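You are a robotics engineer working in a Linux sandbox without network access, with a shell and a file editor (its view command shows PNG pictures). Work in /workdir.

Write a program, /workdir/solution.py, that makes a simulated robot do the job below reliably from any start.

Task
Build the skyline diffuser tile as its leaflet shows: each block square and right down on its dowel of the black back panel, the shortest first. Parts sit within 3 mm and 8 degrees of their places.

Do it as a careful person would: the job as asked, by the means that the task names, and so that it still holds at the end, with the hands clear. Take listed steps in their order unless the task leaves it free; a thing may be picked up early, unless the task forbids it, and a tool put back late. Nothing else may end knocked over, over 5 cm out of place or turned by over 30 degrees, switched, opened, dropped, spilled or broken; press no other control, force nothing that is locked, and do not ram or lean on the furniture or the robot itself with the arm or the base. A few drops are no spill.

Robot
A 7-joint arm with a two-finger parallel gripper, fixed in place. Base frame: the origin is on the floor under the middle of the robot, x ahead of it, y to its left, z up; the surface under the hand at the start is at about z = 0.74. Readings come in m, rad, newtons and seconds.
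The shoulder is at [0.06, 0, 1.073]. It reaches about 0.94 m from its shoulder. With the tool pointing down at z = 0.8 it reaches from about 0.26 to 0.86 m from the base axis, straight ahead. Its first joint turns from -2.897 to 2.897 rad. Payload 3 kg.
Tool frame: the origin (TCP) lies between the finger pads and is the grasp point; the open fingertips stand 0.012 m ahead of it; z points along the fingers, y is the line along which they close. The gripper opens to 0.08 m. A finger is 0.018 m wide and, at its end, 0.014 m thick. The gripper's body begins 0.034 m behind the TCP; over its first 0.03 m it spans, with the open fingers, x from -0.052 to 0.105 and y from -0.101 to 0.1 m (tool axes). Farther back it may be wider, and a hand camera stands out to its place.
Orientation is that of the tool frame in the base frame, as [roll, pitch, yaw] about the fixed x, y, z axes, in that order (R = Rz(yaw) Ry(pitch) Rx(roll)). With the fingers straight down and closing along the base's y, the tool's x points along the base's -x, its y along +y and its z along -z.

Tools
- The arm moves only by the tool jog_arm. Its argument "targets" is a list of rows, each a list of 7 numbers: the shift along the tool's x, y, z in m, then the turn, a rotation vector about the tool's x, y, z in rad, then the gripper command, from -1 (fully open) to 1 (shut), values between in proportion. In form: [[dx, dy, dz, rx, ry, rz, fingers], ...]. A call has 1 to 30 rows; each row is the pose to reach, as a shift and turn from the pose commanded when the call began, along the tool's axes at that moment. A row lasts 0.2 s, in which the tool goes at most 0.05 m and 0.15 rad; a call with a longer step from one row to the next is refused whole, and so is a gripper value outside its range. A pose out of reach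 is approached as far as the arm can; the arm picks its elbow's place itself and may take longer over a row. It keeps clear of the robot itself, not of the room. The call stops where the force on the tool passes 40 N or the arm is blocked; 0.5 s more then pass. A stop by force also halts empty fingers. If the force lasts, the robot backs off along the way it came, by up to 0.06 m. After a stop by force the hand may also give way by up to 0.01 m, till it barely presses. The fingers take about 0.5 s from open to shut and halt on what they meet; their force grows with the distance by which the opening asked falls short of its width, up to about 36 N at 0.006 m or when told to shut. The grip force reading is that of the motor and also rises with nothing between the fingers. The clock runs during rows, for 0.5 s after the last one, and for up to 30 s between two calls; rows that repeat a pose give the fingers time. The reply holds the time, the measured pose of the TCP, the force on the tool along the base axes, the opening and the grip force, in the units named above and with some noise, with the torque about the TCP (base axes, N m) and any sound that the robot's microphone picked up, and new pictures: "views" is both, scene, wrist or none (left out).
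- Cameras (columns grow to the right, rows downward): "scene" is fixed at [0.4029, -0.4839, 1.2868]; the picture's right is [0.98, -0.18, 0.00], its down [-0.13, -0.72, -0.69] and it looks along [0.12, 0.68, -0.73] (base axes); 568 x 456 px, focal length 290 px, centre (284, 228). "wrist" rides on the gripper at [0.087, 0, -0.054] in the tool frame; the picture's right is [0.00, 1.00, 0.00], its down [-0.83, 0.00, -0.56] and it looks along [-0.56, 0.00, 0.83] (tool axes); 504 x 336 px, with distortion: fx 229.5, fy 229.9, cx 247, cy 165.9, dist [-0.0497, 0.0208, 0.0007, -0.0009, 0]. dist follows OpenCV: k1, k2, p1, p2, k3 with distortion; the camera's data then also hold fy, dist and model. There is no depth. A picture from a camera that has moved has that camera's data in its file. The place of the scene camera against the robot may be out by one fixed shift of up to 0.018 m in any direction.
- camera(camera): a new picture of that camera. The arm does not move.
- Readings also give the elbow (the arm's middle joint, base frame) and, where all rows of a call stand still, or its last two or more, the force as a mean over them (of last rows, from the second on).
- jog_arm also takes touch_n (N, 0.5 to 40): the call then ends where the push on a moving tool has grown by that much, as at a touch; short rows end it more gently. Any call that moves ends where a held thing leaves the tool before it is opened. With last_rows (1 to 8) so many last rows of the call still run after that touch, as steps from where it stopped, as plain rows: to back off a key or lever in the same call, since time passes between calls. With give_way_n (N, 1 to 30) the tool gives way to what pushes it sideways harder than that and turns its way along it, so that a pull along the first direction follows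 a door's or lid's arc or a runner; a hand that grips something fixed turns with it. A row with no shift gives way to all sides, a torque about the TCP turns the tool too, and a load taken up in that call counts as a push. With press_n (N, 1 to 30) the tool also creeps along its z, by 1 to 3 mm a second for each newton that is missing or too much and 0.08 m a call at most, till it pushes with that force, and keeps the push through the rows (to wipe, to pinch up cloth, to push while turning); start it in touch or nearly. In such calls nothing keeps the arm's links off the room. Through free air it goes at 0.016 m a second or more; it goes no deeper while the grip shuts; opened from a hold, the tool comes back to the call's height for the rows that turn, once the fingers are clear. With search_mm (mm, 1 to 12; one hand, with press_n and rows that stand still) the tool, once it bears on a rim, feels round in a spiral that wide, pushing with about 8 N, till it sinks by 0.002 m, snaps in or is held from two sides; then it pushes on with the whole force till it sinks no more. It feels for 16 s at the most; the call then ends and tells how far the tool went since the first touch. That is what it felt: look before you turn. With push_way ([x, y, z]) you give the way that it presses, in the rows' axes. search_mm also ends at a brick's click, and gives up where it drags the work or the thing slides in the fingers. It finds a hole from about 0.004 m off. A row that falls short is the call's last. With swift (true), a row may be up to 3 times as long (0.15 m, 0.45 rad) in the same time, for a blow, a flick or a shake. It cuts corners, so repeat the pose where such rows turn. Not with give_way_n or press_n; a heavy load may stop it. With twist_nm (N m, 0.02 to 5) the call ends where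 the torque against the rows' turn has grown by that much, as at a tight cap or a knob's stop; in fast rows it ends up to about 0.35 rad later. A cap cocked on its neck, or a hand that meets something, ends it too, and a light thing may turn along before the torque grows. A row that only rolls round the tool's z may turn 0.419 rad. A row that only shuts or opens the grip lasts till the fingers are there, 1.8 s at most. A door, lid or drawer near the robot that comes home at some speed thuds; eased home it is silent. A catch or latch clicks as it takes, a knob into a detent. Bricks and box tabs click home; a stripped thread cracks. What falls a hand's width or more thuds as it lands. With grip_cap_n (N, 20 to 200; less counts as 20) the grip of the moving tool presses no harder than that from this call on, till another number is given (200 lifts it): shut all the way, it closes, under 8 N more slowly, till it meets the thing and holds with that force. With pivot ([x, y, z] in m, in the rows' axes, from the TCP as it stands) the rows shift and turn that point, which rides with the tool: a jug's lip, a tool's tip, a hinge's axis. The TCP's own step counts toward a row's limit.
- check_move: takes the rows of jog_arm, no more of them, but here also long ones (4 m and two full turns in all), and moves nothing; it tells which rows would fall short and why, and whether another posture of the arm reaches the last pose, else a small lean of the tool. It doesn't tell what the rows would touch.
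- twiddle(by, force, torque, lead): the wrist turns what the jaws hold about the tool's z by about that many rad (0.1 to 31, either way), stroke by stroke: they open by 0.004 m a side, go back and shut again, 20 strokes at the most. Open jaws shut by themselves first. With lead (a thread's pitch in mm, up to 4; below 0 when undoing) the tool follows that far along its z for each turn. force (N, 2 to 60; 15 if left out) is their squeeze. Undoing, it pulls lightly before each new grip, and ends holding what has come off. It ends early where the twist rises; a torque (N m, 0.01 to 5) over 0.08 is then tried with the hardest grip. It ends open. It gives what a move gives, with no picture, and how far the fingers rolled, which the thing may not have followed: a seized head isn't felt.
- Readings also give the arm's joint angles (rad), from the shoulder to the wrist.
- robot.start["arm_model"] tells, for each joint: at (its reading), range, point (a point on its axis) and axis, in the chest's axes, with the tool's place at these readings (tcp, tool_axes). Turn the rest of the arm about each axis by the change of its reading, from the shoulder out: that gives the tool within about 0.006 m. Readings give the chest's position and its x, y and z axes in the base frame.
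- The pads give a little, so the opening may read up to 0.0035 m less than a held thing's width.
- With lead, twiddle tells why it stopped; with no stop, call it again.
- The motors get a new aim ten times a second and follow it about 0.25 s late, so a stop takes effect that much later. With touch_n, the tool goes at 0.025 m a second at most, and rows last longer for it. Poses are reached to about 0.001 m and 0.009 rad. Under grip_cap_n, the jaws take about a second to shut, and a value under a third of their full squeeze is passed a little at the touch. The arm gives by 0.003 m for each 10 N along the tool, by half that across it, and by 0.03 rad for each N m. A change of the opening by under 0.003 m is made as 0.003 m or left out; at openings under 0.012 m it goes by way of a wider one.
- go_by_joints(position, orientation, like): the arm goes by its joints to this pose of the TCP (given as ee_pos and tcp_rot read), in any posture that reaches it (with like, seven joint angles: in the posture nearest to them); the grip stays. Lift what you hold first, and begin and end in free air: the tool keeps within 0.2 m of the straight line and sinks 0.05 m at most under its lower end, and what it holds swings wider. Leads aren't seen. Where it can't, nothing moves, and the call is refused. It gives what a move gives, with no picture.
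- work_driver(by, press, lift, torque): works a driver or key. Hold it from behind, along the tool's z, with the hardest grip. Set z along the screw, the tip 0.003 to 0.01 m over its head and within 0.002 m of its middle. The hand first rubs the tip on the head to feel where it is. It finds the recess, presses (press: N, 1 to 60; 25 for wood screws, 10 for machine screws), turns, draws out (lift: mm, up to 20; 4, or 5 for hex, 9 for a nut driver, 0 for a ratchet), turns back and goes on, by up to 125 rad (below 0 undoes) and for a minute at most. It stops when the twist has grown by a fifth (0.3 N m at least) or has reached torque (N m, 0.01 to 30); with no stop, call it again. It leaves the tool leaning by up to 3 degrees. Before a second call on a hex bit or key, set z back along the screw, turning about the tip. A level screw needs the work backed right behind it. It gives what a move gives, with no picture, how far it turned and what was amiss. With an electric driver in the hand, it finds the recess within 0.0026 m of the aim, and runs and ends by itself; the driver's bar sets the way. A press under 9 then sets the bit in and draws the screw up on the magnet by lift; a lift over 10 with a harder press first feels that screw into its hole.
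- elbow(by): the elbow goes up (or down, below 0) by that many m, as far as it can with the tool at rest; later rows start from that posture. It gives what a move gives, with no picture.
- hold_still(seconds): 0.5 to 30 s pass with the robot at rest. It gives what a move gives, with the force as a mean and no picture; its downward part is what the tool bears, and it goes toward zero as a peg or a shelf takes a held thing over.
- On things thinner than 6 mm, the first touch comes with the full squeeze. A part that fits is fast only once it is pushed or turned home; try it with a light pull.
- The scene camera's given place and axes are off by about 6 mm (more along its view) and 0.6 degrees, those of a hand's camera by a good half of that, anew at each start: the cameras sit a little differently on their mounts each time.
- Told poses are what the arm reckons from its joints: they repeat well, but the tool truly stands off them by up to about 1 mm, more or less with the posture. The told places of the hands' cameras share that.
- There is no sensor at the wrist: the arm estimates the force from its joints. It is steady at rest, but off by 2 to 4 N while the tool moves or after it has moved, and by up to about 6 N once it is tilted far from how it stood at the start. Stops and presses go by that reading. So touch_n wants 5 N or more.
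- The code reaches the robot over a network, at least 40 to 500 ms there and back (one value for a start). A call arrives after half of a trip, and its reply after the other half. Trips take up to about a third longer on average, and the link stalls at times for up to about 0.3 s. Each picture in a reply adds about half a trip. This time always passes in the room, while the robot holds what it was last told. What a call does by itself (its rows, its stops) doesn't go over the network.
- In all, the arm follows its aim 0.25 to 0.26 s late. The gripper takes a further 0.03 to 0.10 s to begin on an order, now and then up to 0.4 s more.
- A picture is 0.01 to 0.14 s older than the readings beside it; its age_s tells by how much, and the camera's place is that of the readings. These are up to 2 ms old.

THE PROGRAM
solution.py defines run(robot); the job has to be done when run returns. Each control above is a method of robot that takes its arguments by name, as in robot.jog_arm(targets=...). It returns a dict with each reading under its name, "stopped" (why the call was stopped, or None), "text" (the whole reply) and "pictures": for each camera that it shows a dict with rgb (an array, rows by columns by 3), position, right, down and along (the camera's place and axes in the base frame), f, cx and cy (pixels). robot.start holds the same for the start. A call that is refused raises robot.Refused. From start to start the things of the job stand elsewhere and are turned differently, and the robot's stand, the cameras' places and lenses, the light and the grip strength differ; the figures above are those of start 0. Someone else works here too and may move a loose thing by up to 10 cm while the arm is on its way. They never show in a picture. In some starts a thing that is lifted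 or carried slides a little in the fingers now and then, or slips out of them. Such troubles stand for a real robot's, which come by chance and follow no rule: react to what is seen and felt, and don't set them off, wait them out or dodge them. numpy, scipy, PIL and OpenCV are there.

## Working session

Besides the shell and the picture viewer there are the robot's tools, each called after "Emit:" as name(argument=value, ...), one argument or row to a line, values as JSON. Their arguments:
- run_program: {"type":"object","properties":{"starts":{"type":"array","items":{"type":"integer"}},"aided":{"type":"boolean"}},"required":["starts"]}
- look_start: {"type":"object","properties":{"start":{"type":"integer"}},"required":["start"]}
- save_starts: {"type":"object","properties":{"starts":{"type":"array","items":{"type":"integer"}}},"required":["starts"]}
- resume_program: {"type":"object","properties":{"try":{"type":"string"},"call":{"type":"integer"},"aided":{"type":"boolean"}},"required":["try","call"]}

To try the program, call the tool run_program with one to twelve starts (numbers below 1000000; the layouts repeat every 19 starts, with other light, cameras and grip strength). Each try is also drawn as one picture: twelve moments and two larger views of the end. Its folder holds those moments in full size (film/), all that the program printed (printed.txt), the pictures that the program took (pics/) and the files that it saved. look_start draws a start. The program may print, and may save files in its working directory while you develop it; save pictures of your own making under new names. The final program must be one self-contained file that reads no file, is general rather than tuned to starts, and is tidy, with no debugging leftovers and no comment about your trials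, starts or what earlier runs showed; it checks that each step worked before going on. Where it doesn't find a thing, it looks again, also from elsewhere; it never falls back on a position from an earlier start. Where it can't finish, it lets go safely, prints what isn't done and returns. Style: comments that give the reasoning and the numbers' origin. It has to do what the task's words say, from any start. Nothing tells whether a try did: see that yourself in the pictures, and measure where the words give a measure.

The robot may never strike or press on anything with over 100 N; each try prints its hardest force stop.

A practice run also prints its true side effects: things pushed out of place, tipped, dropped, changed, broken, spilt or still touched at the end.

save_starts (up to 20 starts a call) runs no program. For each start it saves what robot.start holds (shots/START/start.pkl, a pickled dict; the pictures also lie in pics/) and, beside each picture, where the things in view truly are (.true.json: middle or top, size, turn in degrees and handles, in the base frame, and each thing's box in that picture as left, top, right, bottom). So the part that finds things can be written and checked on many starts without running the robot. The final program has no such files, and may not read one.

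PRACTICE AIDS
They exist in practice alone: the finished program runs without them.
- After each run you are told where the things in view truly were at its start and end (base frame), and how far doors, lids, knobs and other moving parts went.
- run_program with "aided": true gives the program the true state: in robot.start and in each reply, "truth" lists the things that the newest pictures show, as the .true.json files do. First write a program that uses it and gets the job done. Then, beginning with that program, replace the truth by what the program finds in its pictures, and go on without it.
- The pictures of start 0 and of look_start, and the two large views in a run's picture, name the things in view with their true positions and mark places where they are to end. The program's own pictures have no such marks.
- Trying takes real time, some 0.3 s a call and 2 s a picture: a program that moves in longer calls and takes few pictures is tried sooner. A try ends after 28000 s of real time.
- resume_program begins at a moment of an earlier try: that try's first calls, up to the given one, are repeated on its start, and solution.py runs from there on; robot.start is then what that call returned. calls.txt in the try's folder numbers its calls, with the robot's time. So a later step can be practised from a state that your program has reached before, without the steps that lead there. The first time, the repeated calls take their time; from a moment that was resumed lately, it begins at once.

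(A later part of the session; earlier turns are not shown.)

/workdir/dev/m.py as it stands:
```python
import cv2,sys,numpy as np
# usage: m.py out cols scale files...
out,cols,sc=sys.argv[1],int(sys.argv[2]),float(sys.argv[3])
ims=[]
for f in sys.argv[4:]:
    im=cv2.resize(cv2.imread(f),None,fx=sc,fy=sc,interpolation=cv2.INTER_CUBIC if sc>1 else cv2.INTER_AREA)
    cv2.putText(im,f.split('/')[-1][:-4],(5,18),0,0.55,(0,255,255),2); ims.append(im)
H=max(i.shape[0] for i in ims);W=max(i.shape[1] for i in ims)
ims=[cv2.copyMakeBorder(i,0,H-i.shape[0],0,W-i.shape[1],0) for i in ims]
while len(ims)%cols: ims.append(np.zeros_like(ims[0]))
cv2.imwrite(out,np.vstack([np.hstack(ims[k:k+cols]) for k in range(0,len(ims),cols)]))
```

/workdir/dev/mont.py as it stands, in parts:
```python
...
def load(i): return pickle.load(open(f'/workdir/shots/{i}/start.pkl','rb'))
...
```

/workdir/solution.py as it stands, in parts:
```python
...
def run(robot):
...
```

```bash
cd /workdir/dev; df -h /workdir | tail -1; mkdir -p parts; cat > parts/10_head.py <<'E'
"""Builds the skyline diffuser tile.

The program finds the back panel, calibrates the hand camera on it and reads the colour plan
from the leaflet. Then it takes the blocks, shortest first. Each is looked at before the grip,
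measured in the hand over its dowel, lowered by feel past its neighbours, pressed down and
checked in a picture. A block that has been moved or dropped is searched for again, and stood
up if it has fallen over.

Lengths are in m, angles in rad, forces in N. Poses are 4 x 4 matrices in the base frame.
"""
import itertools
from functools import cached_property

import cv2
import numpy as np
from scipy.ndimage import gaussian_filter1d, maximum_filter
from scipy.optimize import linear_sum_assignment
from scipy.spatial.transform import Rotation

# --- The kit: sizes of the parts, measured once. Where they stand is found in every run. ---
TABLE = 0.74                    # the work surface, from the robot's description
SIDE = 0.040                    # every block is 40 mm square
HEIGHTS = {"white": 0.028, "orange": 0.043, "teal": 0.058, "grey": 0.073, "brown": 0.088}
PANEL = np.array([0.101, 0.224, 0.012])     # front to back, left to right, thickness
LABEL = np.array([0.008, 0.060])            # the yellow FRONT label, at the front edge
CLAMP = np.array([0.026, 0.028, 0.026])     # holds each end of the panel; bolt head included
PITCH = 0.041                   # between dowels, which leaves 1 mm between blocks
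DOWEL = np.array([0.008, 0.008, 0.014])
SLOTS = list(itertools.product(range(2), range(5)))     # (row from the front, column from the left)

# Colours as (brightness, red over green, blue over green), all logarithms and all relative to
# the wooden table in the same picture, which cancels the light and the camera's colour cast.
# Per colour: a face that looks up, a face that looks sideways, and the spread about them.
TONES = {
    "white": ((0.35, -0.15, 0.28), (-0.40, -0.02, 0.12), (0.35, 0.07, 0.10)),
    "orange": ((-0.30, 0.45, -0.35), (-1.00, 0.58, -0.65), (0.45, 0.15, 0.35)),
    "teal": ((-0.43, -0.85, 0.35), (-1.00, -0.75, 0.24), (0.50, 0.28, 0.20)),
    "grey": ((-0.22, -0.18, 0.37), (-0.75, -0.09, 0.26), (0.30, 0.07, 0.10)),
    "brown": ((-0.74, 0.13, 0.12), (-1.20, 0.19, -0.03), (0.32, 0.08, 0.15)),
}

# --- The robot, from its description. ---
SHOULDER = np.array([0.06, 0.0, 1.073])
FULLY_OPEN = 0.08
FINGERTIP = 0.012               # ahead of the TCP
CAMERA = np.array([0.087, 0.0, -0.054])     # in the tool frame
CAMERA_SLANT = 0.595            # between the camera's view and the fingers
UP = np.array([0.0, 0.0, 1.0])


class Setback(Exception):
    """A step did not work out; the block is looked for again and taken afresh."""


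class GiveUp(Exception):
    """The job cannot be finished."""


E
cat > parts/20_geometry.py <<'E'
# ------------------------------------------------------------------------------ geometry

def pose(position=(0, 0, 0), axes=np.eye(3)):
    matrix = np.eye(4)
    matrix[:3, :3], matrix[:3, 3] = axes, position
    return matrix


def turn(vector):
    return Rotation.from_rotvec(vector).as_matrix()


def turn_vector(axes):
    return Rotation.from_matrix(axes).as_rotvec()


def apply(matrix, points):
    return np.asarray(points) @ matrix[:3, :3].T + matrix[:3, 3]


def shifted(matrix, shift):
    return pose(matrix[:3, 3] + shift, matrix[:3, :3])


def nudged(matrix, change):
    """The pose shifted by change[:3] and turned about its origin by change[3:], in base axes."""
    return pose(matrix[:3, 3] + change[:3], turn(change[3:6]) @ matrix[:3, :3])


def difference(start, end):
    """The change for which nudged(start, change) is end."""
    return np.r_[end[:3, 3] - start[:3, 3], turn_vector(end[:3, :3] @ start[:3, :3].T)]


def unit(vectors):
    return vectors / (np.linalg.norm(vectors, axis=-1, keepdims=True) + 1e-12)


def wrap(angle, period=2 * np.pi):
    return (angle + period / 2) % period - period / 2


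def heading(vector):
    return np.arctan2(vector[1], vector[0])


def lattice(*axes):
    """All combinations of the given values, one to a row."""
    return np.stack(np.meshgrid(*axes, indexing="ij"), -1).reshape(-1, len(axes))


def pointing_down(yaw, lean=0.0):
    """Tool axes: fingers down, the camera looking towards yaw, tipped further down by lean."""
    return turn(yaw * UP) @ turn([0, np.pi + lean, 0])


class Box:
    """A cuboid with its pose at its middle. A block's z axis runs from its hole to its top."""

    def __init__(self, at, size, colour=None):
        self.at, self.size, self.colour = at, np.asarray(size, float), colour

    @property
    def centre(self):
        return self.at[:3, 3]

    @property
    def axes(self):
        return self.at[:3, :3]

    @property
    def corners(self):
        return apply(self.at, lattice(*[(-0.5, 0.5)] * 3) * self.size)

    @property
    def top(self):
        return self.corners[:, 2].max()

    @property
    def tilt(self):
        return np.arccos(np.clip(self.axes[2, 2], -1, 1))

    def moved_to(self, at):
        return Box(at, self.size, self.colour)

    def distance(self, points):
        """From each point to the surface; below zero inside."""
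        excess = np.abs((points - self.centre) @ self.axes) - self.size / 2
        return np.linalg.norm(np.maximum(excess, 0), axis=-1) + np.minimum(excess.max(-1), 0)


def block_at(colour, at):
    return Box(at, (SIDE, SIDE, HEIGHTS[colour]), colour)


class Panel:
    """The back panel: origin in the middle of its top, x to the back, y to the left."""

    def __init__(self, at):
        self.at = at
        self.yaw = heading(at[:, 0])
        self.top = at[2, 3]

    def point(self, x, y, z=0.0):
        return apply(self.at, [x, y, z])

    def foot(self, slot):
        return self.point((slot[0] - 0.5) * PITCH, (2 - slot[1]) * PITCH)

    def box(self, centre, size):
        return Box(pose(centre, self.at[:3, :3]), size)

    @property
    def board(self):
        return self.box(self.point(0, 0, -PANEL[2] / 2), PANEL)

    @property
    def clamps(self):
        # A clamp stands on the table and overlaps the panel's end by 5 mm.
        y = PANEL[1] / 2 - 0.005 + CLAMP[1] / 2
        return [self.box(self.point(0, side * y, CLAMP[2] / 2 - PANEL[2]), CLAMP) for side in (-1, 1)]

    def dowel(self, slot):
        return self.box(self.foot(slot) + UP * DOWEL[2] / 2, DOWEL)

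    def seated(self, slot, colour):
        return block_at(colour, pose(self.foot(slot) + UP * HEIGHTS[colour] / 2, self.at[:3, :3]))


def finger_points(opening, side):
    """Points on a finger in the tool frame: 18 mm wide, 14 mm thick at its end, thicker above."""
    sections = ((FINGERTIP, 0.009, 0.014), (-0.008, 0.0095, 0.019), (-0.034, 0.0105, 0.027))
    return np.array([[x * half_width, side * (opening / 2 + y * thickness), z]
                     for z, half_width, thickness in sections for x in (-1, 0, 1) for y in (0, 0.5, 1)])


E
cat > parts/30_view.py <<'E'
# ------------------------------------------------------------------------------ pictures

def tool_pose(reply):
    return pose(reply["ee_pos"], Rotation.from_euler("xyz", reply["tcp_rot"]).as_matrix())


def sample(image, pixels, outside=0.0):
    """The image's values at an array of (column, row) positions."""
    flat = np.clip(pixels, -9, 9999).reshape(-1, 2).astype(np.float32)
    count = len(flat)
    sheet = np.pad(flat, ((0, 256 - count % 256), (0, 0))).reshape(-1, 256, 2)
    values = cv2.remap(image, sheet, None, cv2.INTER_LINEAR, borderValue=(outside,) * 4)
    return values.reshape(-1, *image.shape[2:])[:count].reshape(pixels.shape[:-1] + image.shape[2:])


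def tones(rgb, reference):
    """Brightness and hue relative to a reference colour; the offset tames the grain in shadows."""
    red, green, blue = np.moveaxis(np.log((rgb + 4) / (reference + 4)), -1, 0)
    return np.stack([(red + green + blue) / 3, red - green, blue - green], -1).astype(np.float32)


def likeness(tone, mean, spread):
    """1 for the very colour, a half at two spreads from it, then falling fast."""
    return 1 / (1 + (np.sum(((tone - mean) / spread) ** 2, -1) / 4) ** 2)


class View:
    """A picture and its camera. The mount is the hand camera's correction, in its own axes."""

    def __init__(self, reply, camera="wrist", mount=np.eye(4)):
        picture = reply["pictures"][camera]
        self.rgb = picture["rgb"].astype(np.float32)
        self.focal = np.array([picture["f"], picture.get("fy", picture["f"])])
        self.middle = np.array([picture["cx"], picture["cy"]])
        self.lens = picture.get("dist", np.zeros(5))
        axes = np.array([picture["right"], picture["down"], picture["along"]]).T
        self.told = pose(picture["position"], Rotation.from_matrix(axes).as_matrix())
        self.mount = mount
        self.tool = tool_pose(reply)
        self.fingers = [apply(self.tool, finger_points(reply["width"], side))
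                        for side in (-1, 1) if camera == "wrist"]

    @property
    def at(self):
        return self.told @ self.mount

    @property
    def eye(self):
        return self.at[:3, 3]

    def project(self, points):
        """Pixels of points. Points behind or far beside the camera land outside the picture."""
        local = (points - self.eye) @ self.at[:3, :3]
        flat = local[..., :2] / np.maximum(local[..., 2:], 1e-4)
        flat = flat * np.minimum(1, 3 / (np.linalg.norm(flat, axis=-1, keepdims=True) + 1e-9))
        x, y = flat[..., 0], flat[..., 1]
        k1, k2, p1, p2, k3 = self.lens
        r2 = x * x + y * y
        gain = 1 + r2 * (k1 + r2 * (k2 + r2 * k3))
        bent = [x * gain + 2 * p1 * x * y + p2 * (r2 + 2 * x * x),
                y * gain + p1 * (r2 + 2 * y * y) + 2 * p2 * x * y]
        return np.stack(bent, -1) * self.focal + self.middle

    def cover(self, bodies, margin):
        """1 where convex bodies, each given by points, cover the picture, widened by margin px."""
        mask = np.zeros(self.rgb.shape[:2], np.uint8)
        for points in bodies:
            if np.all((points - self.eye) @ self.at[:3, 2] > 0.01):
                cv2.fillConvexPoly(mask, cv2.convexHull(np.rint(self.project(points)).astype(np.int32)), 1)
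        return cv2.dilate(mask, np.ones((2 * margin + 1,) * 2, np.uint8)).astype(np.float32)

    def clear(self, boxes=(), fingers=True):
        """1 where neither the picture's border, nor the fingers, nor these boxes are in the way."""
        mask = 1 - self.cover([box.corners for box in boxes] + self.fingers * fingers, 4)
        mask[:4] = mask[-4:] = mask[:, :4] = mask[:, -4:] = 0
        return mask

    @cached_property
    def tone(self):
        smooth = cv2.GaussianBlur(self.rgb, (0, 0), 0.9)
        red, green, blue = np.moveaxis(smooth + 1, -1, 0)
        # Light wood under any white or warm lamp: green about 0.75 and blue about 0.5 of red.
        woody = (red > 80) & (abs(green / red - 0.78) < 0.15) & (abs(blue / red - 0.48) < 0.18)
        # The brighter half of it, so that the hand's shadow does not count.
        lit = smooth[woody & (red >= np.percentile(red[woody], 30))] if woody.any() else smooth[0]
        return tones(smooth, np.median(lit, axis=0))

    @cached_property
    def wood(self):
        """1 on the bare table, lit or shaded. Shade makes the wood a little redder."""
        light, red, blue = np.moveaxis(self.tone, -1, 0)
        shade = np.minimum(light, 0)
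        return ((light > -1.1) & (abs(red + 0.06 * shade) < 0.11) & (abs(blue - 0.1 * shade) < 0.17)
                ).astype(np.float32)

    @cached_property
    def contrast(self):
        """Colours on a logarithmic scale, so that an edge is as strong in shade as in light."""
        return np.log(self.rgb + 20)

    @cached_property
    def slopes(self):
        """The structure tensor (xx, xy, yy) of the colours: edge strength for any direction."""
        smooth = cv2.GaussianBlur(self.contrast, (0, 0), 0.9)
        dx, dy = (cv2.Sobel(smooth, -1, *order, scale=1 / 8) for order in ((1, 0), (0, 1)))
        return np.stack([(dx * dx).mean(-1), (dx * dy).mean(-1), (dy * dy).mean(-1)], -1)

    def normals(self, points, tangents):
        """Pixels of points on edges, and the direction across each edge in the picture."""
        pixels = self.project(points)
        along = unit(self.project(points + 1e-4 * tangents) - pixels)
        return pixels, along[..., ::-1] * (1, -1)

    def find_edges(self, points, tangents, reach, rise=None):
        """Looks up to reach px across each expected edge for the real one.

        rise, if given, holds per point a direction in space and the colour that grows that way.
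        Returns the offsets in px, the edges' strengths, and how far, in px per m, each point's
        image moves across its edge when the point moves.
        """
        pixels, across = self.normals(points, tangents)
        lever = np.stack([np.sum((self.project(points + 1e-4 * axis) - pixels) * across, -1) / 1e-4
                          for axis in np.eye(3)], -1)
        if rise is not None:
            flip = np.sign(np.sum(lever * rise[0], -1, keepdims=True))
            across, lever = across * flip, lever * flip
        # Profiles in quarter pixels, 2 px longer at both ends for the filter, and 5 px wide.
        steps = np.arange(-reach - 2, reach + 2.1, 0.25)
        line = pixels[:, None] + steps[:, None] * across[:, None]
        along = across[:, None, ::-1] * (1, -1)
        profile = np.mean([sample(self.rgb, line + k * along) for k in range(-2, 3)], axis=0)
        slope = 4 * gaussian_filter1d(profile, 3, axis=1, order=1)
        # The edge is placed on the plain values, where blur is even-handed, and rated as contrast.
        slope = np.linalg.norm(slope, axis=-1) / np.sqrt(3) if rise is None else np.sum(slope * rise[1][:, None], -1)
        rows = np.arange(len(points))
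        peak = 8 + np.argmax(slope[:, 8:-8] * (1 - 0.3 * (steps[8:-8] / reach) ** 2), axis=1)
        for _ in range(2):
            peak += np.argmax([slope[rows, peak + k] for k in (-1, 0, 1)], axis=0) - 1
        before, at, after = (slope[rows, peak + k] for k in (-1, 0, 1))
        offset = steps[peak] + 0.25 * np.clip((before - after) / (2 * (before - 2 * at + after) - 1e-9), -1, 1)
        strength = at / (profile[rows, peak].mean(-1) + 20) * ((at >= before) & (at >= after))
        return offset, strength, lever


def robust_step(rows, offsets, weights, scale, pull, leeway):
    """The change of some parameters that best explains the edges' offsets.

    rows: px per unit of each parameter. Offsets beyond scale px count less and less (Cauchy).
    pull: the change that leads back to what was believed before; leeway: how sure that was.
    """
    rows = rows * leeway
    step = np.zeros(len(leeway))
    for _ in range(8):
        weight = weights / (1 + ((offsets - rows @ step) / scale) ** 2) / scale ** 2
        step = np.linalg.solve(rows.T * weight @ rows + np.eye(len(leeway)),
                               rows.T * weight @ offsets + pull / leeway)
    return step * leeway


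def rigid_rows(points, lever, origin):
    """How the edges move in the picture when their body shifts, or turns about origin."""
    return np.c_[lever, np.cross(points - origin, lever)]


E
cat > parts/40_panel.py <<'E'
# ------------------------------------------------------------------------------ the panel

def spot_panel(view, near, radius, cell):
    """Candidates (score, x, y, yaw): a dark, colourless rectangle with bare wood on all sides.

    The picture is laid out flat at the panel's height, in cells of the given size, once for
    each direction of the panel. Front and back are not told apart yet.
    """
    light, red, blue = np.moveaxis(view.tone, -1, 0)
    dark = ((light < -0.4) & (blue > 0.15) & (abs(red + 0.12) < 0.2)).astype(np.float32)
    ticks = np.arange(-radius - 0.14, radius + 0.14, cell)
    grid = lattice(ticks, ticks, [0.0]).reshape(len(ticks), len(ticks), 3)
    centre = np.array([near[0], near[1], TABLE + PANEL[2]])
    flat = sample(np.dstack([dark, view.wood]), view.project(grid + centre))
    depth, length = PANEL[:2]

    def mean_over(image, size, shift=(0, 0)):
        mean = cv2.blur(image, tuple(max(1, round(s / cell)) for s in size[::-1]))
        return np.roll(mean, [-round(s / cell) for s in shift], axis=(0, 1))

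    found = []
    for yaw in np.arange(0, np.pi, 10 * cell):      # a step moves the panel's ends by one cell
        turned_grid = grid @ turn(yaw * UP).T
        turned = sample(flat, (turned_grid[..., 1::-1] - ticks[0]) / cell)
        score = mean_over(turned[..., 0], (depth, length)) ** 2
        for side in (-1, 1):    # strips of 16 mm; blocks and clamps may hide a part of each
            score *= np.sqrt(mean_over(turned[..., 1], (0.016, length), (side * (depth / 2 + 0.01), 0))
                             * mean_over(turned[..., 1], (depth, 0.016), (0, side * (length / 2 + 0.01))) + 1e-4)
        best = np.unravel_index(np.argmax(score), score.shape)
        found.append((score[best], *(turned_grid[best] + centre)[:2], yaw))
    distinct = []
    for candidate in sorted(found, reverse=True):
        if candidate[0] > 0.02 and all(np.hypot(*np.subtract(candidate, other)[1:3]) > 0.1 for other in distinct):
            distinct.append(candidate)
    return distinct


def panel_edges(panel, eye, bare_slots):
    """Points on the panel's outline, label and dowels as seen from eye.

    Returns points, tangents, the side on which each edge is lighter or warmer, that colour,
    and 1 for the dowels' points.
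    """
    eye = apply(np.linalg.inv(panel.at), eye)
    x, y = np.eye(3)[:2]
    light, warm = np.full(3, 1 / 3), np.array([1.0, 0.0, -1.0])
    half = PANEL / 2
    front = -half[0]
    marks = []
    for side in (-1, 1):
        # Where the eye sees a side of the board, the outline is that side's lower edge.
        z = -PANEL[2] * (side * eye[0] > half[0])
        marks += [((side * half[0], along, z), y, side * x, light, 0)
                  for along in np.linspace(-0.95, 0.95, 30) * half[1]
                  if side > 0 or z < 0 or abs(along) > LABEL[1] / 2 + 0.005]
        z = -PANEL[2] * (side * eye[1] > half[1])
        marks += [((along, side * half[1], z), x, side * y, light, 0)
                  for along in np.linspace(-0.9, 0.9, 18) * half[0]]
        marks += [((front + LABEL[0] / 2, side * LABEL[1] / 2, 0), x, -side * y, light, 0)]
    marks += [((front + LABEL[0], along, 0), y, -x, light, 0) for along in np.linspace(-0.45, 0.45, 10) * LABEL[1]]
    for slot in bare_slots:
        foot = apply(np.linalg.inv(panel.at), panel.foot(slot))
        away = unit((foot - eye) * (1, 1, 0))
        aside = np.cross(UP, away)
        marks += [(foot + side * aside * DOWEL[0] / 2 + UP * z, away, -side * aside, warm, 1)
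                  for side in (-1, 1) for z in (0.003, 0.008)]
    points, tangents, lighter, colours, on_dowel = (np.array(column, float) for column in zip(*marks))
    axes = panel.at[:3, :3]
    return apply(panel.at, points), tangents @ axes.T, lighter @ axes.T, colours, on_dowel


def fit_panel(views, panel, leeway, mount_leeway, reaches, in_front=(), bare_slots=SLOTS):
    """Fits the panel's pose, and with it the camera's mount, to the panel's edges in the views.

    The panel stands still while the hand turns and tips over it, so whatever makes it seem to
    move is the mount's error. The views get the new mount. Returns the panel and the share of
    the expected edge points that were found within a pixel.
    """
    believed, first_mount = panel.at, views[0].mount
    # The last two parameters: by how many px glare widens light areas and the dowels.
    leeway = np.r_[leeway, mount_leeway, 0.3, 0.6] + 1e-9
    glare = np.zeros(2)
    for reach in reaches:
        rows, offsets, weights = [], [], []
        for view in views:
            points, tangents, lighter, colours, on_dowel = panel_edges(panel, view.eye, bare_slots)
            offset, strength, lever = view.find_edges(points, tangents, reach, (lighter, colours))
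            shown = sample(view.clear(panel.clamps + list(in_front)), view.project(points)) > 0.99
            camera = -rigid_rows(points, lever, view.eye) @ np.kron(np.eye(2), view.at[:3, :3])
            kind = np.c_[1 - on_dowel, on_dowel]
            rows.append(np.c_[rigid_rows(points, lever, panel.at[:3, 3]), camera, kind][shown])
            offsets.append((offset - kind @ glare)[shown])
            weights.append(((strength > 0.05) * (1 - 0.7 * on_dowel))[shown])   # dowels are shaded unevenly
        rows, offsets, weights = (np.concatenate(part) for part in (rows, offsets, weights))
        pull = np.r_[difference(panel.at, believed), difference(views[0].mount, first_mount), -glare]
        step = robust_step(rows, offsets, weights, reach / 4, pull, leeway)
        panel, glare = Panel(nudged(panel.at, step[:6])), glare + step[12:]
        mount = views[0].mount @ pose(step[6:9], turn(step[9:12]))
        for view in views:
            view.mount = mount
    found = (weights > 0) & (abs(offsets - rows @ step) < 1)
    return panel, found.sum() / max(len(found), 20)


def recognise_panel(view, near):
    """The panel in a view from above, its front told by the yellow label; None if not there."""
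    for _, x, y, yaw in spot_panel(view, near, 0.12, 0.002)[:1]:
        rough = Panel(pose((x, y, TABLE + PANEL[2]), turn(yaw * UP)))
        panel, _ = fit_panel([view], rough, [0.01, 0.01, 0.005, 0, 0, 0.05], np.zeros(6), (5, 3, 2))
        yellow = [-sample(view.tone, view.project(apply(panel.at, lattice(
            [side * (PANEL[0] - LABEL[0]) / 2], np.linspace(-0.4, 0.4, 9) * LABEL[1], [0]))))[:, 2].mean()
            for side in (-1, 1)]
        if yellow[1] > yellow[0]:
            panel = Panel(panel.at @ pose(axes=turn(np.pi * UP)))
        panel, share = fit_panel([view], panel, [0.01, 0.01, 0.005, 0, 0, 0.05], np.zeros(6), (3, 2))
        if share > 0.5 and abs(yellow[1] - yellow[0]) > 0.25:
            return panel
    return None


E
cat > parts/60_arm.py <<'E'
# ------------------------------------------------------------------------------ the arm

def azimuth(position):
    return heading(position - SHOULDER)


def twist(at):
    """The hand's yaw against the arm's direction, counted as the last joint can turn it.

    That joint's range lets the hand turn from about -120 to +210 degrees.
    """
    yaw = heading(at[:3, 1]) - np.pi / 2
    return wrap(yaw - azimuth(at[:3, 3]) - np.pi / 4) + np.pi / 4


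def way(start, end, step, angle):
    """Poses along a straight line, at most step and angle apart, starting and ending gently."""
    yaws = [twist(at) + azimuth(at[:3, 3]) for at in (start, end)]
    leans = [turn(-yaw * UP) @ at[:3, :3] for yaw, at in zip(yaws, (start, end))]
    shift, spin = end[:3, 3] - start[:3, 3], yaws[1] - yaws[0]
    tip = turn_vector(leans[1] @ leans[0].T)
    # The eased pace peaks at 1.5 times its mean.
    count = int(1.5 * max(np.linalg.norm(shift) / step, (abs(spin) + np.linalg.norm(tip)) / angle)) + 1
    shares = [s * s * (3 - 2 * s) for s in np.arange(1, count + 1) / count]
    return [pose(start[:3, 3] + s * shift, turn((yaws[0] + s * spin) * UP) @ turn(s * tip) @ leans[0])
            for s in shares]


class Arm:
    """Moves the tool to poses in the base frame, and notices when a held block is lost."""

    def __init__(self, robot):
        self.robot = robot
        self.reply = robot.start
        self.aim = self.tool        # rows count from the commanded pose, so that is kept track of
        self.opening = FULLY_OPEN
        self.holding = False
        self.mount = np.eye(4)

    @property
    def tool(self):
        return tool_pose(self.reply)

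    @property
    def force(self):
        return np.array(self.reply.get("mean force", self.reply["ft_force"]))

    def rows(self, poses):
        steps = [np.linalg.inv(self.aim) @ at for at in poses]
        fingers = 1 - 2 * self.opening / FULLY_OPEN
        return [np.r_[step[:3, 3], turn_vector(step[:3, :3]), fingers].tolist() for step in steps]

    def jog(self, poses, **options):
        """Runs through the poses. Returns False if the move was stopped on the way."""
        for first in range(0, len(poses), 20):      # 20 rows stay under half a turn
            part = poses[first:first + 20]
            self.reply = self.robot.jog_arm(targets=self.rows(part), **options)
            self.aim = self.tool if self.reply["stopped"] else part[-1]
            if self.holding and self.reply["width"] < 0.02:
                self.holding = False
                raise Setback("the block slipped out of the fingers")
            if self.reply["stopped"]:
                return False
        return True

    def go(self, target):
        """A move through free air; two rows at rest let the arm catch up with its aim."""
        if not self.jog(way(self.aim, target, 0.045, 0.14) + [target] * 2):
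            raise Setback("a move was stopped: " + self.reply["stopped"])
        # Joint friction leaves the tool a little off its aim, any way round. Leaning towards the
        # readings evens that out and keeps the reckoned aim from drifting.
        self.aim = nudged(self.aim, 0.4 * difference(self.aim, self.tool))

    def shift(self, by):
        """A short step from the present aim, so that earlier corrections are kept."""
        return self.jog(way(self.aim, shifted(self.aim, by), 0.02, 0.1) + [shifted(self.aim, by)] * 2)

    def feel(self, by, force):
        """A slow, straight move that ends at a touch. Returns True if nothing was touched."""
        count = int(np.linalg.norm(by) / 0.04) + 1
        poses = [shifted(self.aim, by * (k + 1) / count) for k in range(count)]
        return self.jog(poses + poses[-1:], touch_n=force)

    def set_fingers(self, opening):
        self.opening, self.holding = opening, False
        self.jog([self.aim] * 3)

    def can_reach(self, targets):
        """Whether the arm can go through these poses, one after the other, from where it is."""
        legs = zip([self.aim] + targets, targets)
        poses = [at for start, end in legs for at in way(start, end, 1.0, 1.5)]
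        try:
            return "would fall short" not in self.robot.check_move(targets=self.rows(poses))["text"]
        except self.robot.Refused:      # more turning in all than can be checked
            return False

    def look(self):
        picture = self.robot.camera(camera="wrist")
        return View({**self.reply, **picture}, mount=self.mount)


E
cat > lib.py <<'E'
import glob,pickle,os,sys,json
for f in sorted(glob.glob('/workdir/dev/parts/*.py')):
    exec(compile(open(f).read(),f,'exec'))
def shot(i): return pickle.load(open(f'/workdir/shots/{i}/start.pkl','rb'))
def load_run(d):
    """list of (name, kwargs, reply) with rgb attached"""
    L=pickle.load(open(d+'/log.pkl','rb'))
    files={c:sorted(glob.glob(d+f'/pics/*_{c}.png')) for c in('wrist','scene')}; n={'wrist':0,'scene':0}
    for name,kw,r in L:
        for c,p in r.get('pictures',{}).items():
            p['file']=files[c][n[c]]; p['rgb']=cv2.imread(files[c][n[c]])[...,::-1]; n[c]+=1
    return L
E
cat > t5.py <<'E'
from lib import *
import time
for i in range(38):
    s=shot(i); out=''
    for c in('scene','wrist'):
        t=time.time(); b=spot_panel(View(s,c),(0.4,0.0),0.7,0.005)
        out+=' | '+('%.2f (%.2f) %.3f %.3f %4.0f'%(b[0][0],b[1][0] if len(b)>1 else 0,b[0][1],b[0][2],np.degrees(b[0][3])) if b else ' '*28)
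    p=recognise_panel(View(s),b[0][1:3]) if b else None
    print('%2d'%i,out,'%.1fs'%(time.time()-t),None if p is None else (p.at[:3,3].round(3),round(np.degrees(p.yaw),1)))
E
python3 t5.py
```

```text
/dev/vda        252G  1.5G   80G   2% /
 0  | 0.46 (0.00) 0.675 -0.035    0 | 0.45 (0.00) 0.680 -0.015    0 0.6s (array([ 0.685, -0.012,  0.752]), np.float64(0.2))
 1  | 0.43 (0.00) 0.540 -0.010    0 | 0.53 (0.00) 0.540 -0.020    0 0.6s (array([ 0.542, -0.016,  0.75 ]), np.float64(-0.3))
 2  | 0.28 (0.00) 0.424 0.378   43 | 0.51 (0.00) 0.429 0.411   46 0.5s (array([0.428, 0.409, 0.751]), np.float64(45.4))
 3  | 0.40 (0.00) 0.540 0.145    0 | 0.29 (0.00) 0.535 0.140    0 0.6s (array([0.532, 0.136, 0.762]), np.float64(-0.4))
 4  | 0.37 (0.00) 0.527 0.056    3 | 0.36 (0.00) 0.535 0.075    0 0.6s (array([0.539, 0.077, 0.751]), np.float64(0.2))
 5  | 0.40 (0.00) 0.530 -0.015    0 | 0.41 (0.00) 0.535 -0.015    0 0.5s (array([ 0.534, -0.015,  0.761]), np.float64(-0.2))
 6  | 0.47 (0.00) 0.427 0.477   43 | 0.07 (0.07) 0.454 0.372  155 0.5s None
 7  | 0.44 (0.10) 0.434 0.552   46 | 0.26 (0.18) 0.418 0.545   40 0.5s (array([0.424, 0.548, 0.747]), np.float64(44.6))
 8  | 0.47 (0.09) 0.535 0.050    0 | 0.51 (0.17) 0.540 0.030    0 0.5s (array([0.542, 0.034, 0.75 ]), np.float64(-0.1))
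 9  | 0.44 (0.00) 0.367 0.562   46 | 0.07 (0.00) 0.710 -0.003   14 0.6s None
10  | 0.49 (0.00) 0.530 0.035    0 | 0.44 (0.00) 0.540 0.030    0 0.5s (array([0.543, 0.03 , 0.754]), np.float64(-0.2))
11  | 0.06 (0.05) -0.094 -0.029   95 | 0.46 (0.00) 0.540 0.130    0 0.5s (array([0.538, 0.132, 0.755]), np.float64(-0.1))
12  | 0.45 (0.00) 0.540 0.025    0 | 0.51 (0.00) 0.540 0.035    0 0.6s (array([0.539, 0.035, 0.756]), np.float64(0.1))
13  | 0.49 (0.00) 0.364 0.544   46 | 0.34 (0.18) 0.359 0.550   43 0.6s (array([0.355, 0.547, 0.758]), np.float64(44.8))
14  | 0.44 (0.00) 0.387 0.438   46 | 0.21 (0.00) 0.417 0.425   26 0.6s None
15  | 0.46 (0.00) 0.312 0.520   43 | 0.10 (0.07) 0.806 0.091   29 0.5s None
16  | 0.18 (0.00) 0.542 0.032   29 | 0.49 (0.00) 0.540 -0.015    0 0.6s (array([ 0.539, -0.014,  0.754]), np.float64(-0.0))
17  | 0.49 (0.00) 0.540 0.125    0 | 0.46 (0.00) 0.535 0.140    0 0.5s (array([0.539, 0.135, 0.747]), np.float64(0.1))
18  | 0.10 (0.09) 0.538 0.047    3 | 0.31 (0.00) 0.540 0.040    0 0.5s (array([0.538, 0.037, 0.758]), np.float64(0.2))
19  | 0.06 (0.03) -0.079 -0.046   86 | 0.42 (0.15) 0.680 -0.015    0 0.5s (array([ 0.686, -0.016,  0.753]), np.float64(-0.1))
20  | 0.46 (0.00) 0.535 -0.035    0 | 0.46 (0.00) 0.535 -0.015    0 0.5s (array([ 0.537, -0.018,  0.754]), np.float64(-0.2))
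21  | 0.47 (0.00) 0.419 0.414   46 | 0.35 (0.27) 0.425 0.406   43 0.5s (array([0.424, 0.407, 0.751]), np.float64(45.2))
22  | 0.37 (0.00) 0.540 0.115    0 | 0.38 (0.00) 0.535 0.130    0 0.5s (array([0.539, 0.132, 0.75 ]), np.float64(-0.3))
23  | 0.34 (0.00) 0.535 0.050    0 | 0.37 (0.00) 0.540 0.080    0 0.5s (array([0.542, 0.083, 0.751]), np.float64(0.0))
24  | 0.42 (0.00) 0.532 -0.033    3 | 0.52 (0.00) 0.540 -0.010    0 0.5s (array([ 0.538, -0.012,  0.753]), np.float64(0.1))
25  | 0.47 (0.00) 0.418 0.471   46 | 0.47 (0.17) 0.427 0.470   43 0.5s (array([0.429, 0.472, 0.749]), np.float64(44.7))
26  | 0.43 (0.00) 0.424 0.548   46 | 0.17 (0.11) 0.466 0.519   20 0.5s None
27  | 0.44 (0.00) 0.540 0.035    0 | 0.45 (0.00) 0.540 0.040    0 0.5s (array([0.541, 0.035, 0.749]), np.float64(-0.1))
28  | 0.50 (0.00) 0.353 0.554   46 | 0.48 (0.17) 0.350 0.544   46 0.6s (array([0.353, 0.547, 0.751]), np.float64(45.0))
29  | 0.52 (0.00) 0.540 0.020    0 | 0.40 (0.00) 0.545 0.035    0 0.6s (array([0.539, 0.037, 0.76 ]), np.float64(-0.2))
30  | 0.09 (0.04) 1.015 0.705    0 | 0.44 (0.11) 0.540 0.130    0 0.6s (array([0.543, 0.133, 0.752]), np.float64(0.1))
31  | 0.46 (0.00) 0.545 0.015    0 | 0.44 (0.00) 0.545 0.045    0 0.6s (array([0.544, 0.038, 0.749]), np.float64(0.2))
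32  | 0.47 (0.00) 0.367 0.548   46 | 0.34 (0.19) 0.357 0.551   46 0.6s None
33  | 0.47 (0.00) 0.397 0.449   46 | 0.33 (0.17) 0.397 0.442   46 0.6s (array([0.392, 0.44 , 0.758]), np.float64(44.8))
34  | 0.23 (0.00) 0.328 0.509   49 | 0.11 (0.08) 0.863 -0.089  100 0.6s None
35  | 0.25 (0.14) 0.540 -0.040    0 | 0.53 (0.00) 0.545 -0.015    0 0.6s (array([ 0.545, -0.016,  0.751]), np.float64(-0.2))
36  | 0.41 (0.00) 0.545 0.150    0 | 0.27 (0.08) 0.541 0.134  178 0.6s (array([0.541, 0.138, 0.752]), np.float64(0.2))
37  | 0.45 (0.00) 0.545 0.050    0 | 0.31 (0.00) 0.540 0.035    0 0.8s (array([0.541, 0.038, 0.751]), np.float64(0.3))
```

```bash
cd /workdir/dev; cat > t6.py <<'E'
from lib import *
ims=[]
for i in (11,16,18,19,30,34):
    v=View(shot(i),'scene'); im=v.rgb[...,::-1].copy()
    light, red, blue = np.moveaxis(v.tone, -1, 0)
    dark = ((light < -0.4) & (blue > 0.15) & (abs(red + 0.12) < 0.2))
    m=np.dstack([dark*200,v.wood*200,0*v.wood]); 
    ims.append(cv2.resize(np.vstack([im,m*0.7+im*0.3]),None,fx=0.5,fy=0.5,interpolation=cv2.INTER_AREA))
    b=spot_panel(View(shot(i%19),'wrist'),(0.4,0),0.7,0.005)[0]
    P=np.array([[b[1],b[2],0.752],[b[1]-0.08,b[2]+0.1,0.74]]); print(i,sample(v.tone,v.project(P)).round(2),sample(v.rgb,v.project(P)))
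cv2.imwrite('/tmp/a.png',np.hstack(ims))
E
python3 t6.py
```

```text
11 [[-0.47 -0.08  0.15]
 [-0.73  0.24 -0.25]] [[79.05469  66.36719  57.527344]
 [89.3125   53.601562 30.304688]]
16 [[-1.05 -0.12  0.32]
 [-0.    0.01 -0.03]] [[ 48.33203   42.15625   38.61328 ]
 [178.17188  135.42578   85.296875]]
18 [[-0.55 -0.08  0.19]
 [-0.36  0.12 -0.04]] [[ 74.78125   62.109375  53.609375]
 [115.875     79.        56.25    ]]
19 [[-0.29 -0.09  0.11]
 [ 0.37 -0.05 -0.16]] [[116.21875  96.8125   84.375  ]
 [255.      213.42188 144.39062]]
30 [[-0.83 -0.06  0.07]
 [-1.09  0.29 -0.35]] [[56.1875   46.882812 38.578125]
 [65.637695 37.36914  19.100586]]
34 [[-0.39 -0.17  0.39]
 [-0.35  0.1  -0.56]] [[ 80.48828   73.99902   82.865234]
 [126.84766   86.22266   29.308594]][ WARN:0@1.670] global loadsave.cpp:1063 imwrite_ Unsupported depth image for selected encoder is fallbacked to CV_8U.
```

View /tmp/a.png

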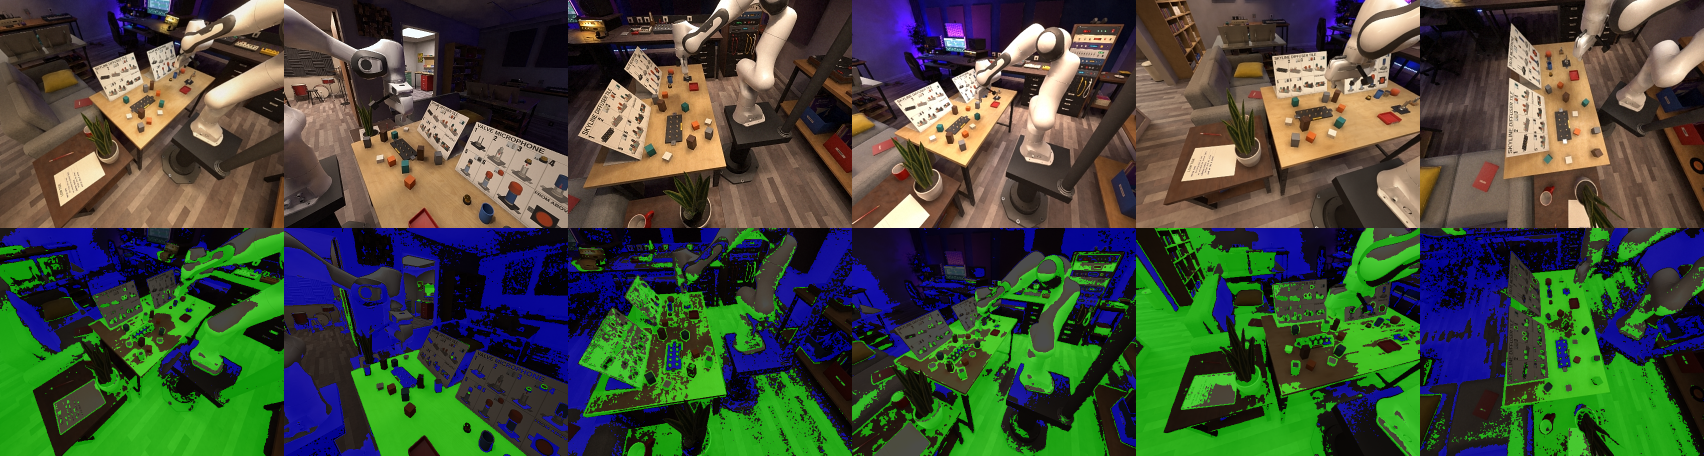

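```bash
cd /workdir/dev; python3 - <<'E'
import re
p='parts/30_view.py'; s=open(p).read()
a=s.index("        # Light wood under any"); b=s.index("    @cached_property\n    def wood")
s=s[:a]+'''        # The table's light wood is the yellowest large area; orange things have too little green.
        # Only its lit part is taken, so that the hand's shadow does not count.
        yellow = (green - blue) * (abs(green / red - 0.8) < 0.16)
        return tones(smooth, np.median(smooth[yellow >= 0.72 * np.percentile(yellow, 97.5)], axis=0))

'''+s[b:]
open(p,'w').write(s)
E
python3 t5.py | awk '{print $1,$3,$4,$5,$6,$7,$9,$10,$NF}' | column -c 200
cat > wrap.py <<'E'


_run = run
def run(robot):
    import pickle, traceback
    log = []
    def keep(name, kw, r):
        q = {k: v for k, v in r.items() if k not in ('scene', 'wrist')}
        q['pictures'] = {c: {a: b for a, b in p.items() if a != 'rgb'} for c, p in r.get('pictures', {}).items()}
        log.append((name, kw, q))
    class Proxy:
        Refused = robot.Refused
        start = robot.start
        def __getattr__(self, name):
            def call(**kw):
                r = getattr(robot, name)(**kw)
                keep(name, kw, r)
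                return r
            return call
    keep('start', {}, robot.start)
    try:
        _run(Proxy())
    except Exception:
        traceback.print_exc(file=__import__('sys').stdout)
    pickle.dump(log, open('log.pkl', 'wb'))
    print('\n' * 3000)
E
cat > x_survey.py <<'E'
def run(robot):
    arm = Arm(robot)
    spots = sorted(spot_panel(View(robot.start, "scene"), (0.4, 0), 0.7, 0.005)[:2] + spot_panel(View(robot.start), (0.4, 0), 0.7, 0.005)[:2], reverse=True)
    _, x, y, _ = spots[0]
    near = np.array([x, y, 0]); yaw = azimuth(near)
    arm.go(shifted(arm.aim, UP * max(0, 1.05 - arm.aim[2, 3])))
    arm.go(pose(near + [0, 0, 1.03] - 0.03 * turn(yaw * UP)[:, 0], pointing_down(yaw, 0.35)))
    views = [arm.look()]
    panel = recognise_panel(views[0], near)
    print('rough', panel.at[:3, 3], panel.yaw)
    def station(x, y, z, yaw, lean):
        arm.go(pose(panel.point(x, y, z), pointing_down(panel.yaw + yaw, lean)))
        views.append(arm.look())
    station(-0.06, 0.11, 0.36, 0, 0.25)
    station(-0.06, -0.18, 0.36, 0, 0.25)
    station(0.06, -0.10, 0.24, 0, -0.1)
    station(0, 0.04, 0.14, -np.pi / 2, 0.0)
    station(-0.07, 0, 0.14, 0, -0.3)
    station(0, 0, 0.14, 0, 0.3)
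    station(0, -0.04, 0.14, np.pi / 2, 0.0)
    panel, share = fit_panel(views, panel, [0.01, 0.01, 0.003, 0, 0, 0.03], [0.005] * 3 + [0.01] * 3, (8, 5, 3, 2, 1.5))
    print('panel', panel.at[:3, 3].round(4), round(panel.yaw, 4), share, (difference(np.eye(4), views[0].mount) * 1000).round(1))
    t = arm.aim
    for a in (2.0, 3.3, 3.6, 4.2):
        p = [t @ pose(axes=turn(UP * a * k / 4)) for k in range(1, 5)]
        print(a, robot.check_move(targets=arm.rows(p))['text'][:150])
    print(robot.camera(camera='wrist').keys())
E
cat parts/*.py x_survey.py wrap.py > ../solution.py
```

```text
bash: column: command not found
```

Emit:
run_program(
  starts=[7],
  aided=true,
)

```text
start 7: the program ran to its end; ended at 34 s after 24 calls; force stops 0; side effects: none; picture: runs/006_start7/film.png
truly, at the start (base frame, m): white diffuser block middle [0.361, 0.801, 0.754], turned -63.0 degrees; white diffuser block middle [0.378, 0.438, 0.754], turned 113.0 degrees; orange diffuser block middle [0.521, 0.343, 0.762], turned -7.0 degrees; orange diffuser block middle [0.293, 0.469, 0.762], turned -31.0 degrees; teal diffuser block middle [0.357, 0.692, 0.769], turned 129.0 degrees; teal diffuser block middle [0.374, 0.329, 0.769], turned 44.0 degrees; grey diffuser block middle [0.65, 0.297, 0.777], turned 18.0 degrees; grey diffuser block middle [0.16, 0.483, 0.777], turned -152.0 degrees; brown diffuser block middle [0.566, 0.493, 0.784], turned -33.0 degrees; brown diffuser block middle [0.256, 0.579, 0.784], turned 46.0 degrees
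truly, at the end (base frame, m): white diffuser block middle [0.361, 0.801, 0.754], turned -63.0 degrees; white diffuser block middle [0.378, 0.438, 0.754], turned 113.0 degrees; orange diffuser block middle [0.293, 0.469, 0.762], turned -31.0 degrees; teal diffuser block middle [0.357, 0.692, 0.769], turned 129.0 degrees; teal diffuser block middle [0.374, 0.329, 0.769], turned 44.0 degrees; grey diffuser block middle [0.16, 0.483, 0.777], turned -152.0 degrees; brown diffuser block middle [0.566, 0.493, 0.784], turned -33.0 degrees; brown diffuser block middle [0.256, 0.579, 0.784], turned 46.0 degrees; diffuser leaflet middle [0.625, 0.646, 0.873], turned -42.0 degrees
```

```bash
cd /workdir; R=$(ls -d runs/* | tail -1); grep -v '^$' $R/printed.txt | cut -c1-250; python3 dev/m.py /tmp/a.png 3 1.0 $(ls $R/pics/*wrist.png | head -9)
```

```text
rough [0.42382445 0.54326117 0.75046106] 0.7829829114642513
panel [0.4282 0.5479 0.753 ] 0.7851 0.9850427350427351 [-2.1  3.8 -1.  -7.8  2.9 -2.2]
2.0 every row is in reach
3.3 would fall short: row 4 (row 4: joint 7 at its end (1 is at the shoulder); short by 0.0 m and 0.087 rad; another posture of the arm reaches the last p
3.6 every row is in reach
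4.2 would fall short: row 3, 4 (row 3: joint 7 at its end (1 is at the shoulder); short by 0.0 m and 0.244 rad; another posture of the arm reaches the las
dict_keys(['stopped', 'text', 'taken', 'truth', 'pictures'])
```

View /tmp/a.png

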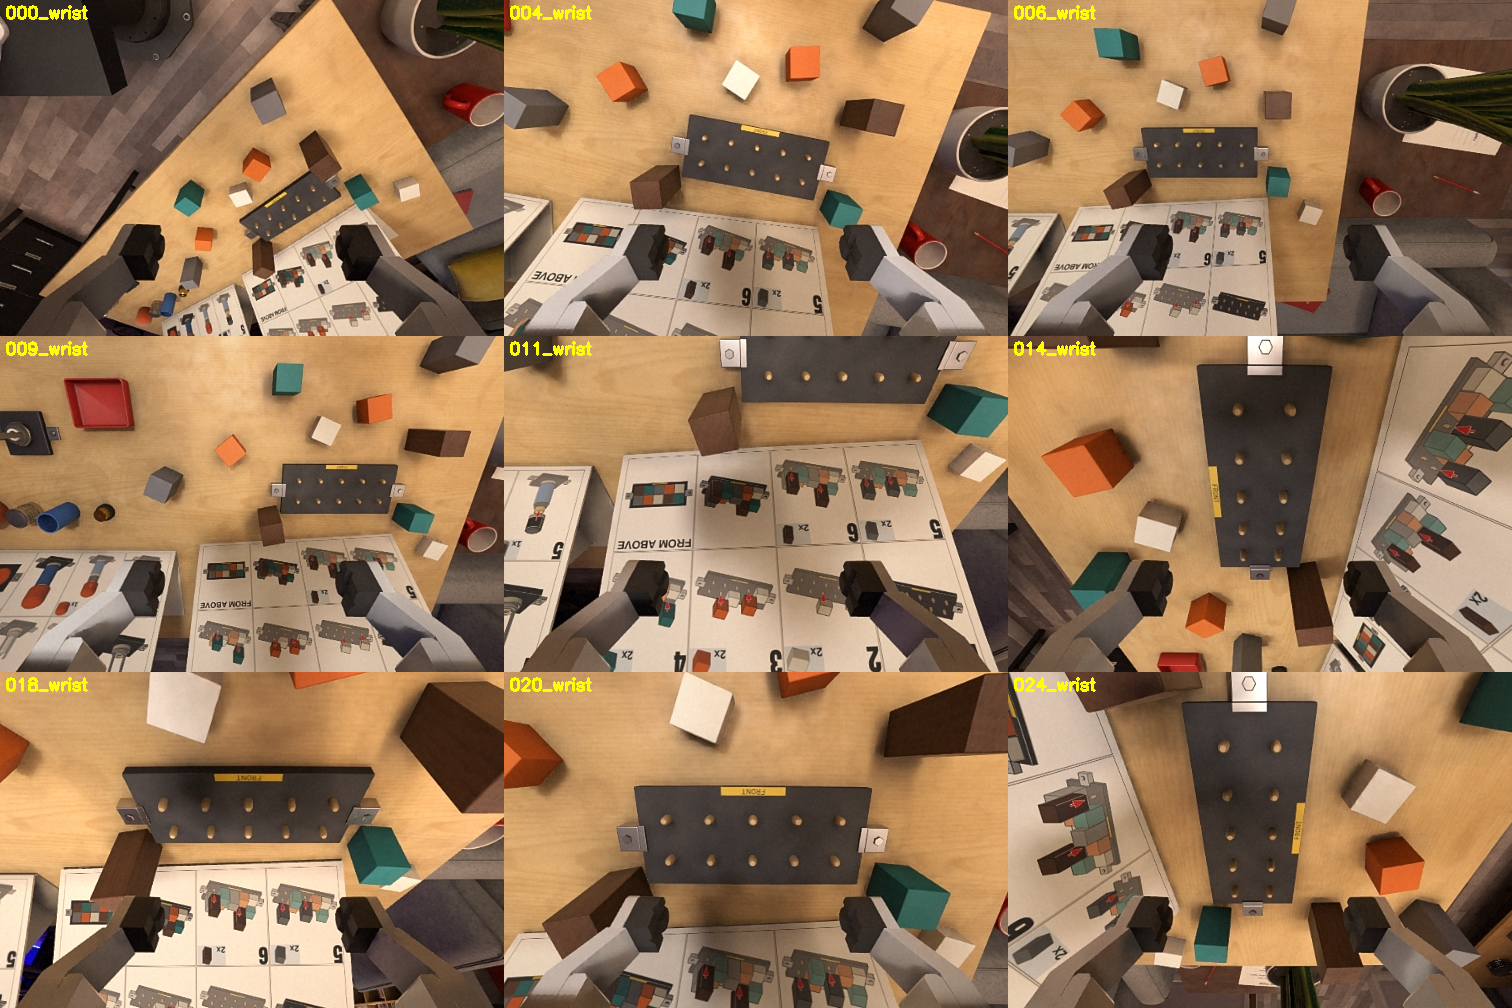

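```bash
cd /workdir/dev; python3 t5.py | awk '{printf "%s:%s/%s ",$1,$3,$9} END {print ""}'; python3 - <<'E'
s=open('x_survey.py').read()
s=s[:s.index("    t = arm.aim")]
s=s.replace("station(-0.06, 0.11, 0.36, 0, 0.25)","station(-0.06, 0.11, 0.38, 0, 0.33)").replace("station(-0.06, -0.18, 0.36, 0, 0.25)","station(-0.06, -0.18, 0.38, 0, 0.33)")
open('x_survey.py','w').write(s)
E
cat parts/*.py x_survey.py wrap.py > ../solution.py
```

```text
0:0.46/0.45 1:0.45/0.53 2:0.28/0.51 3:0.43/0.29 4:0.37/0.36 5:0.39/0.41 6:0.48/0.08 7:0.44/0.26 8:0.46/0.51 9:0.46/0.08 10:0.49/0.44 11:0.33/0.45 12:0.46/0.51 13:0.50/0.34 14:0.49/0.22 15:0.47/0.10 16:0.19/0.49 17:0.49/0.45 18:0.44/0.31 19:0.31/0.42 20:0.46/0.46 21:0.47/0.33 22:0.34/0.38 23:0.34/0.37 24:0.42/0.52 25:0.48/0.48 26:0.43/0.17 27:0.44/0.45 28:0.50/0.48 29:0.52/0.38 30:0.23/0.45 31:0.45/0.43 32:0.44/0.34 33:0.48/0.31 34:0.43/0.11 35:0.33/0.54 36:0.48/0.27 37:0.50/0.30 
```

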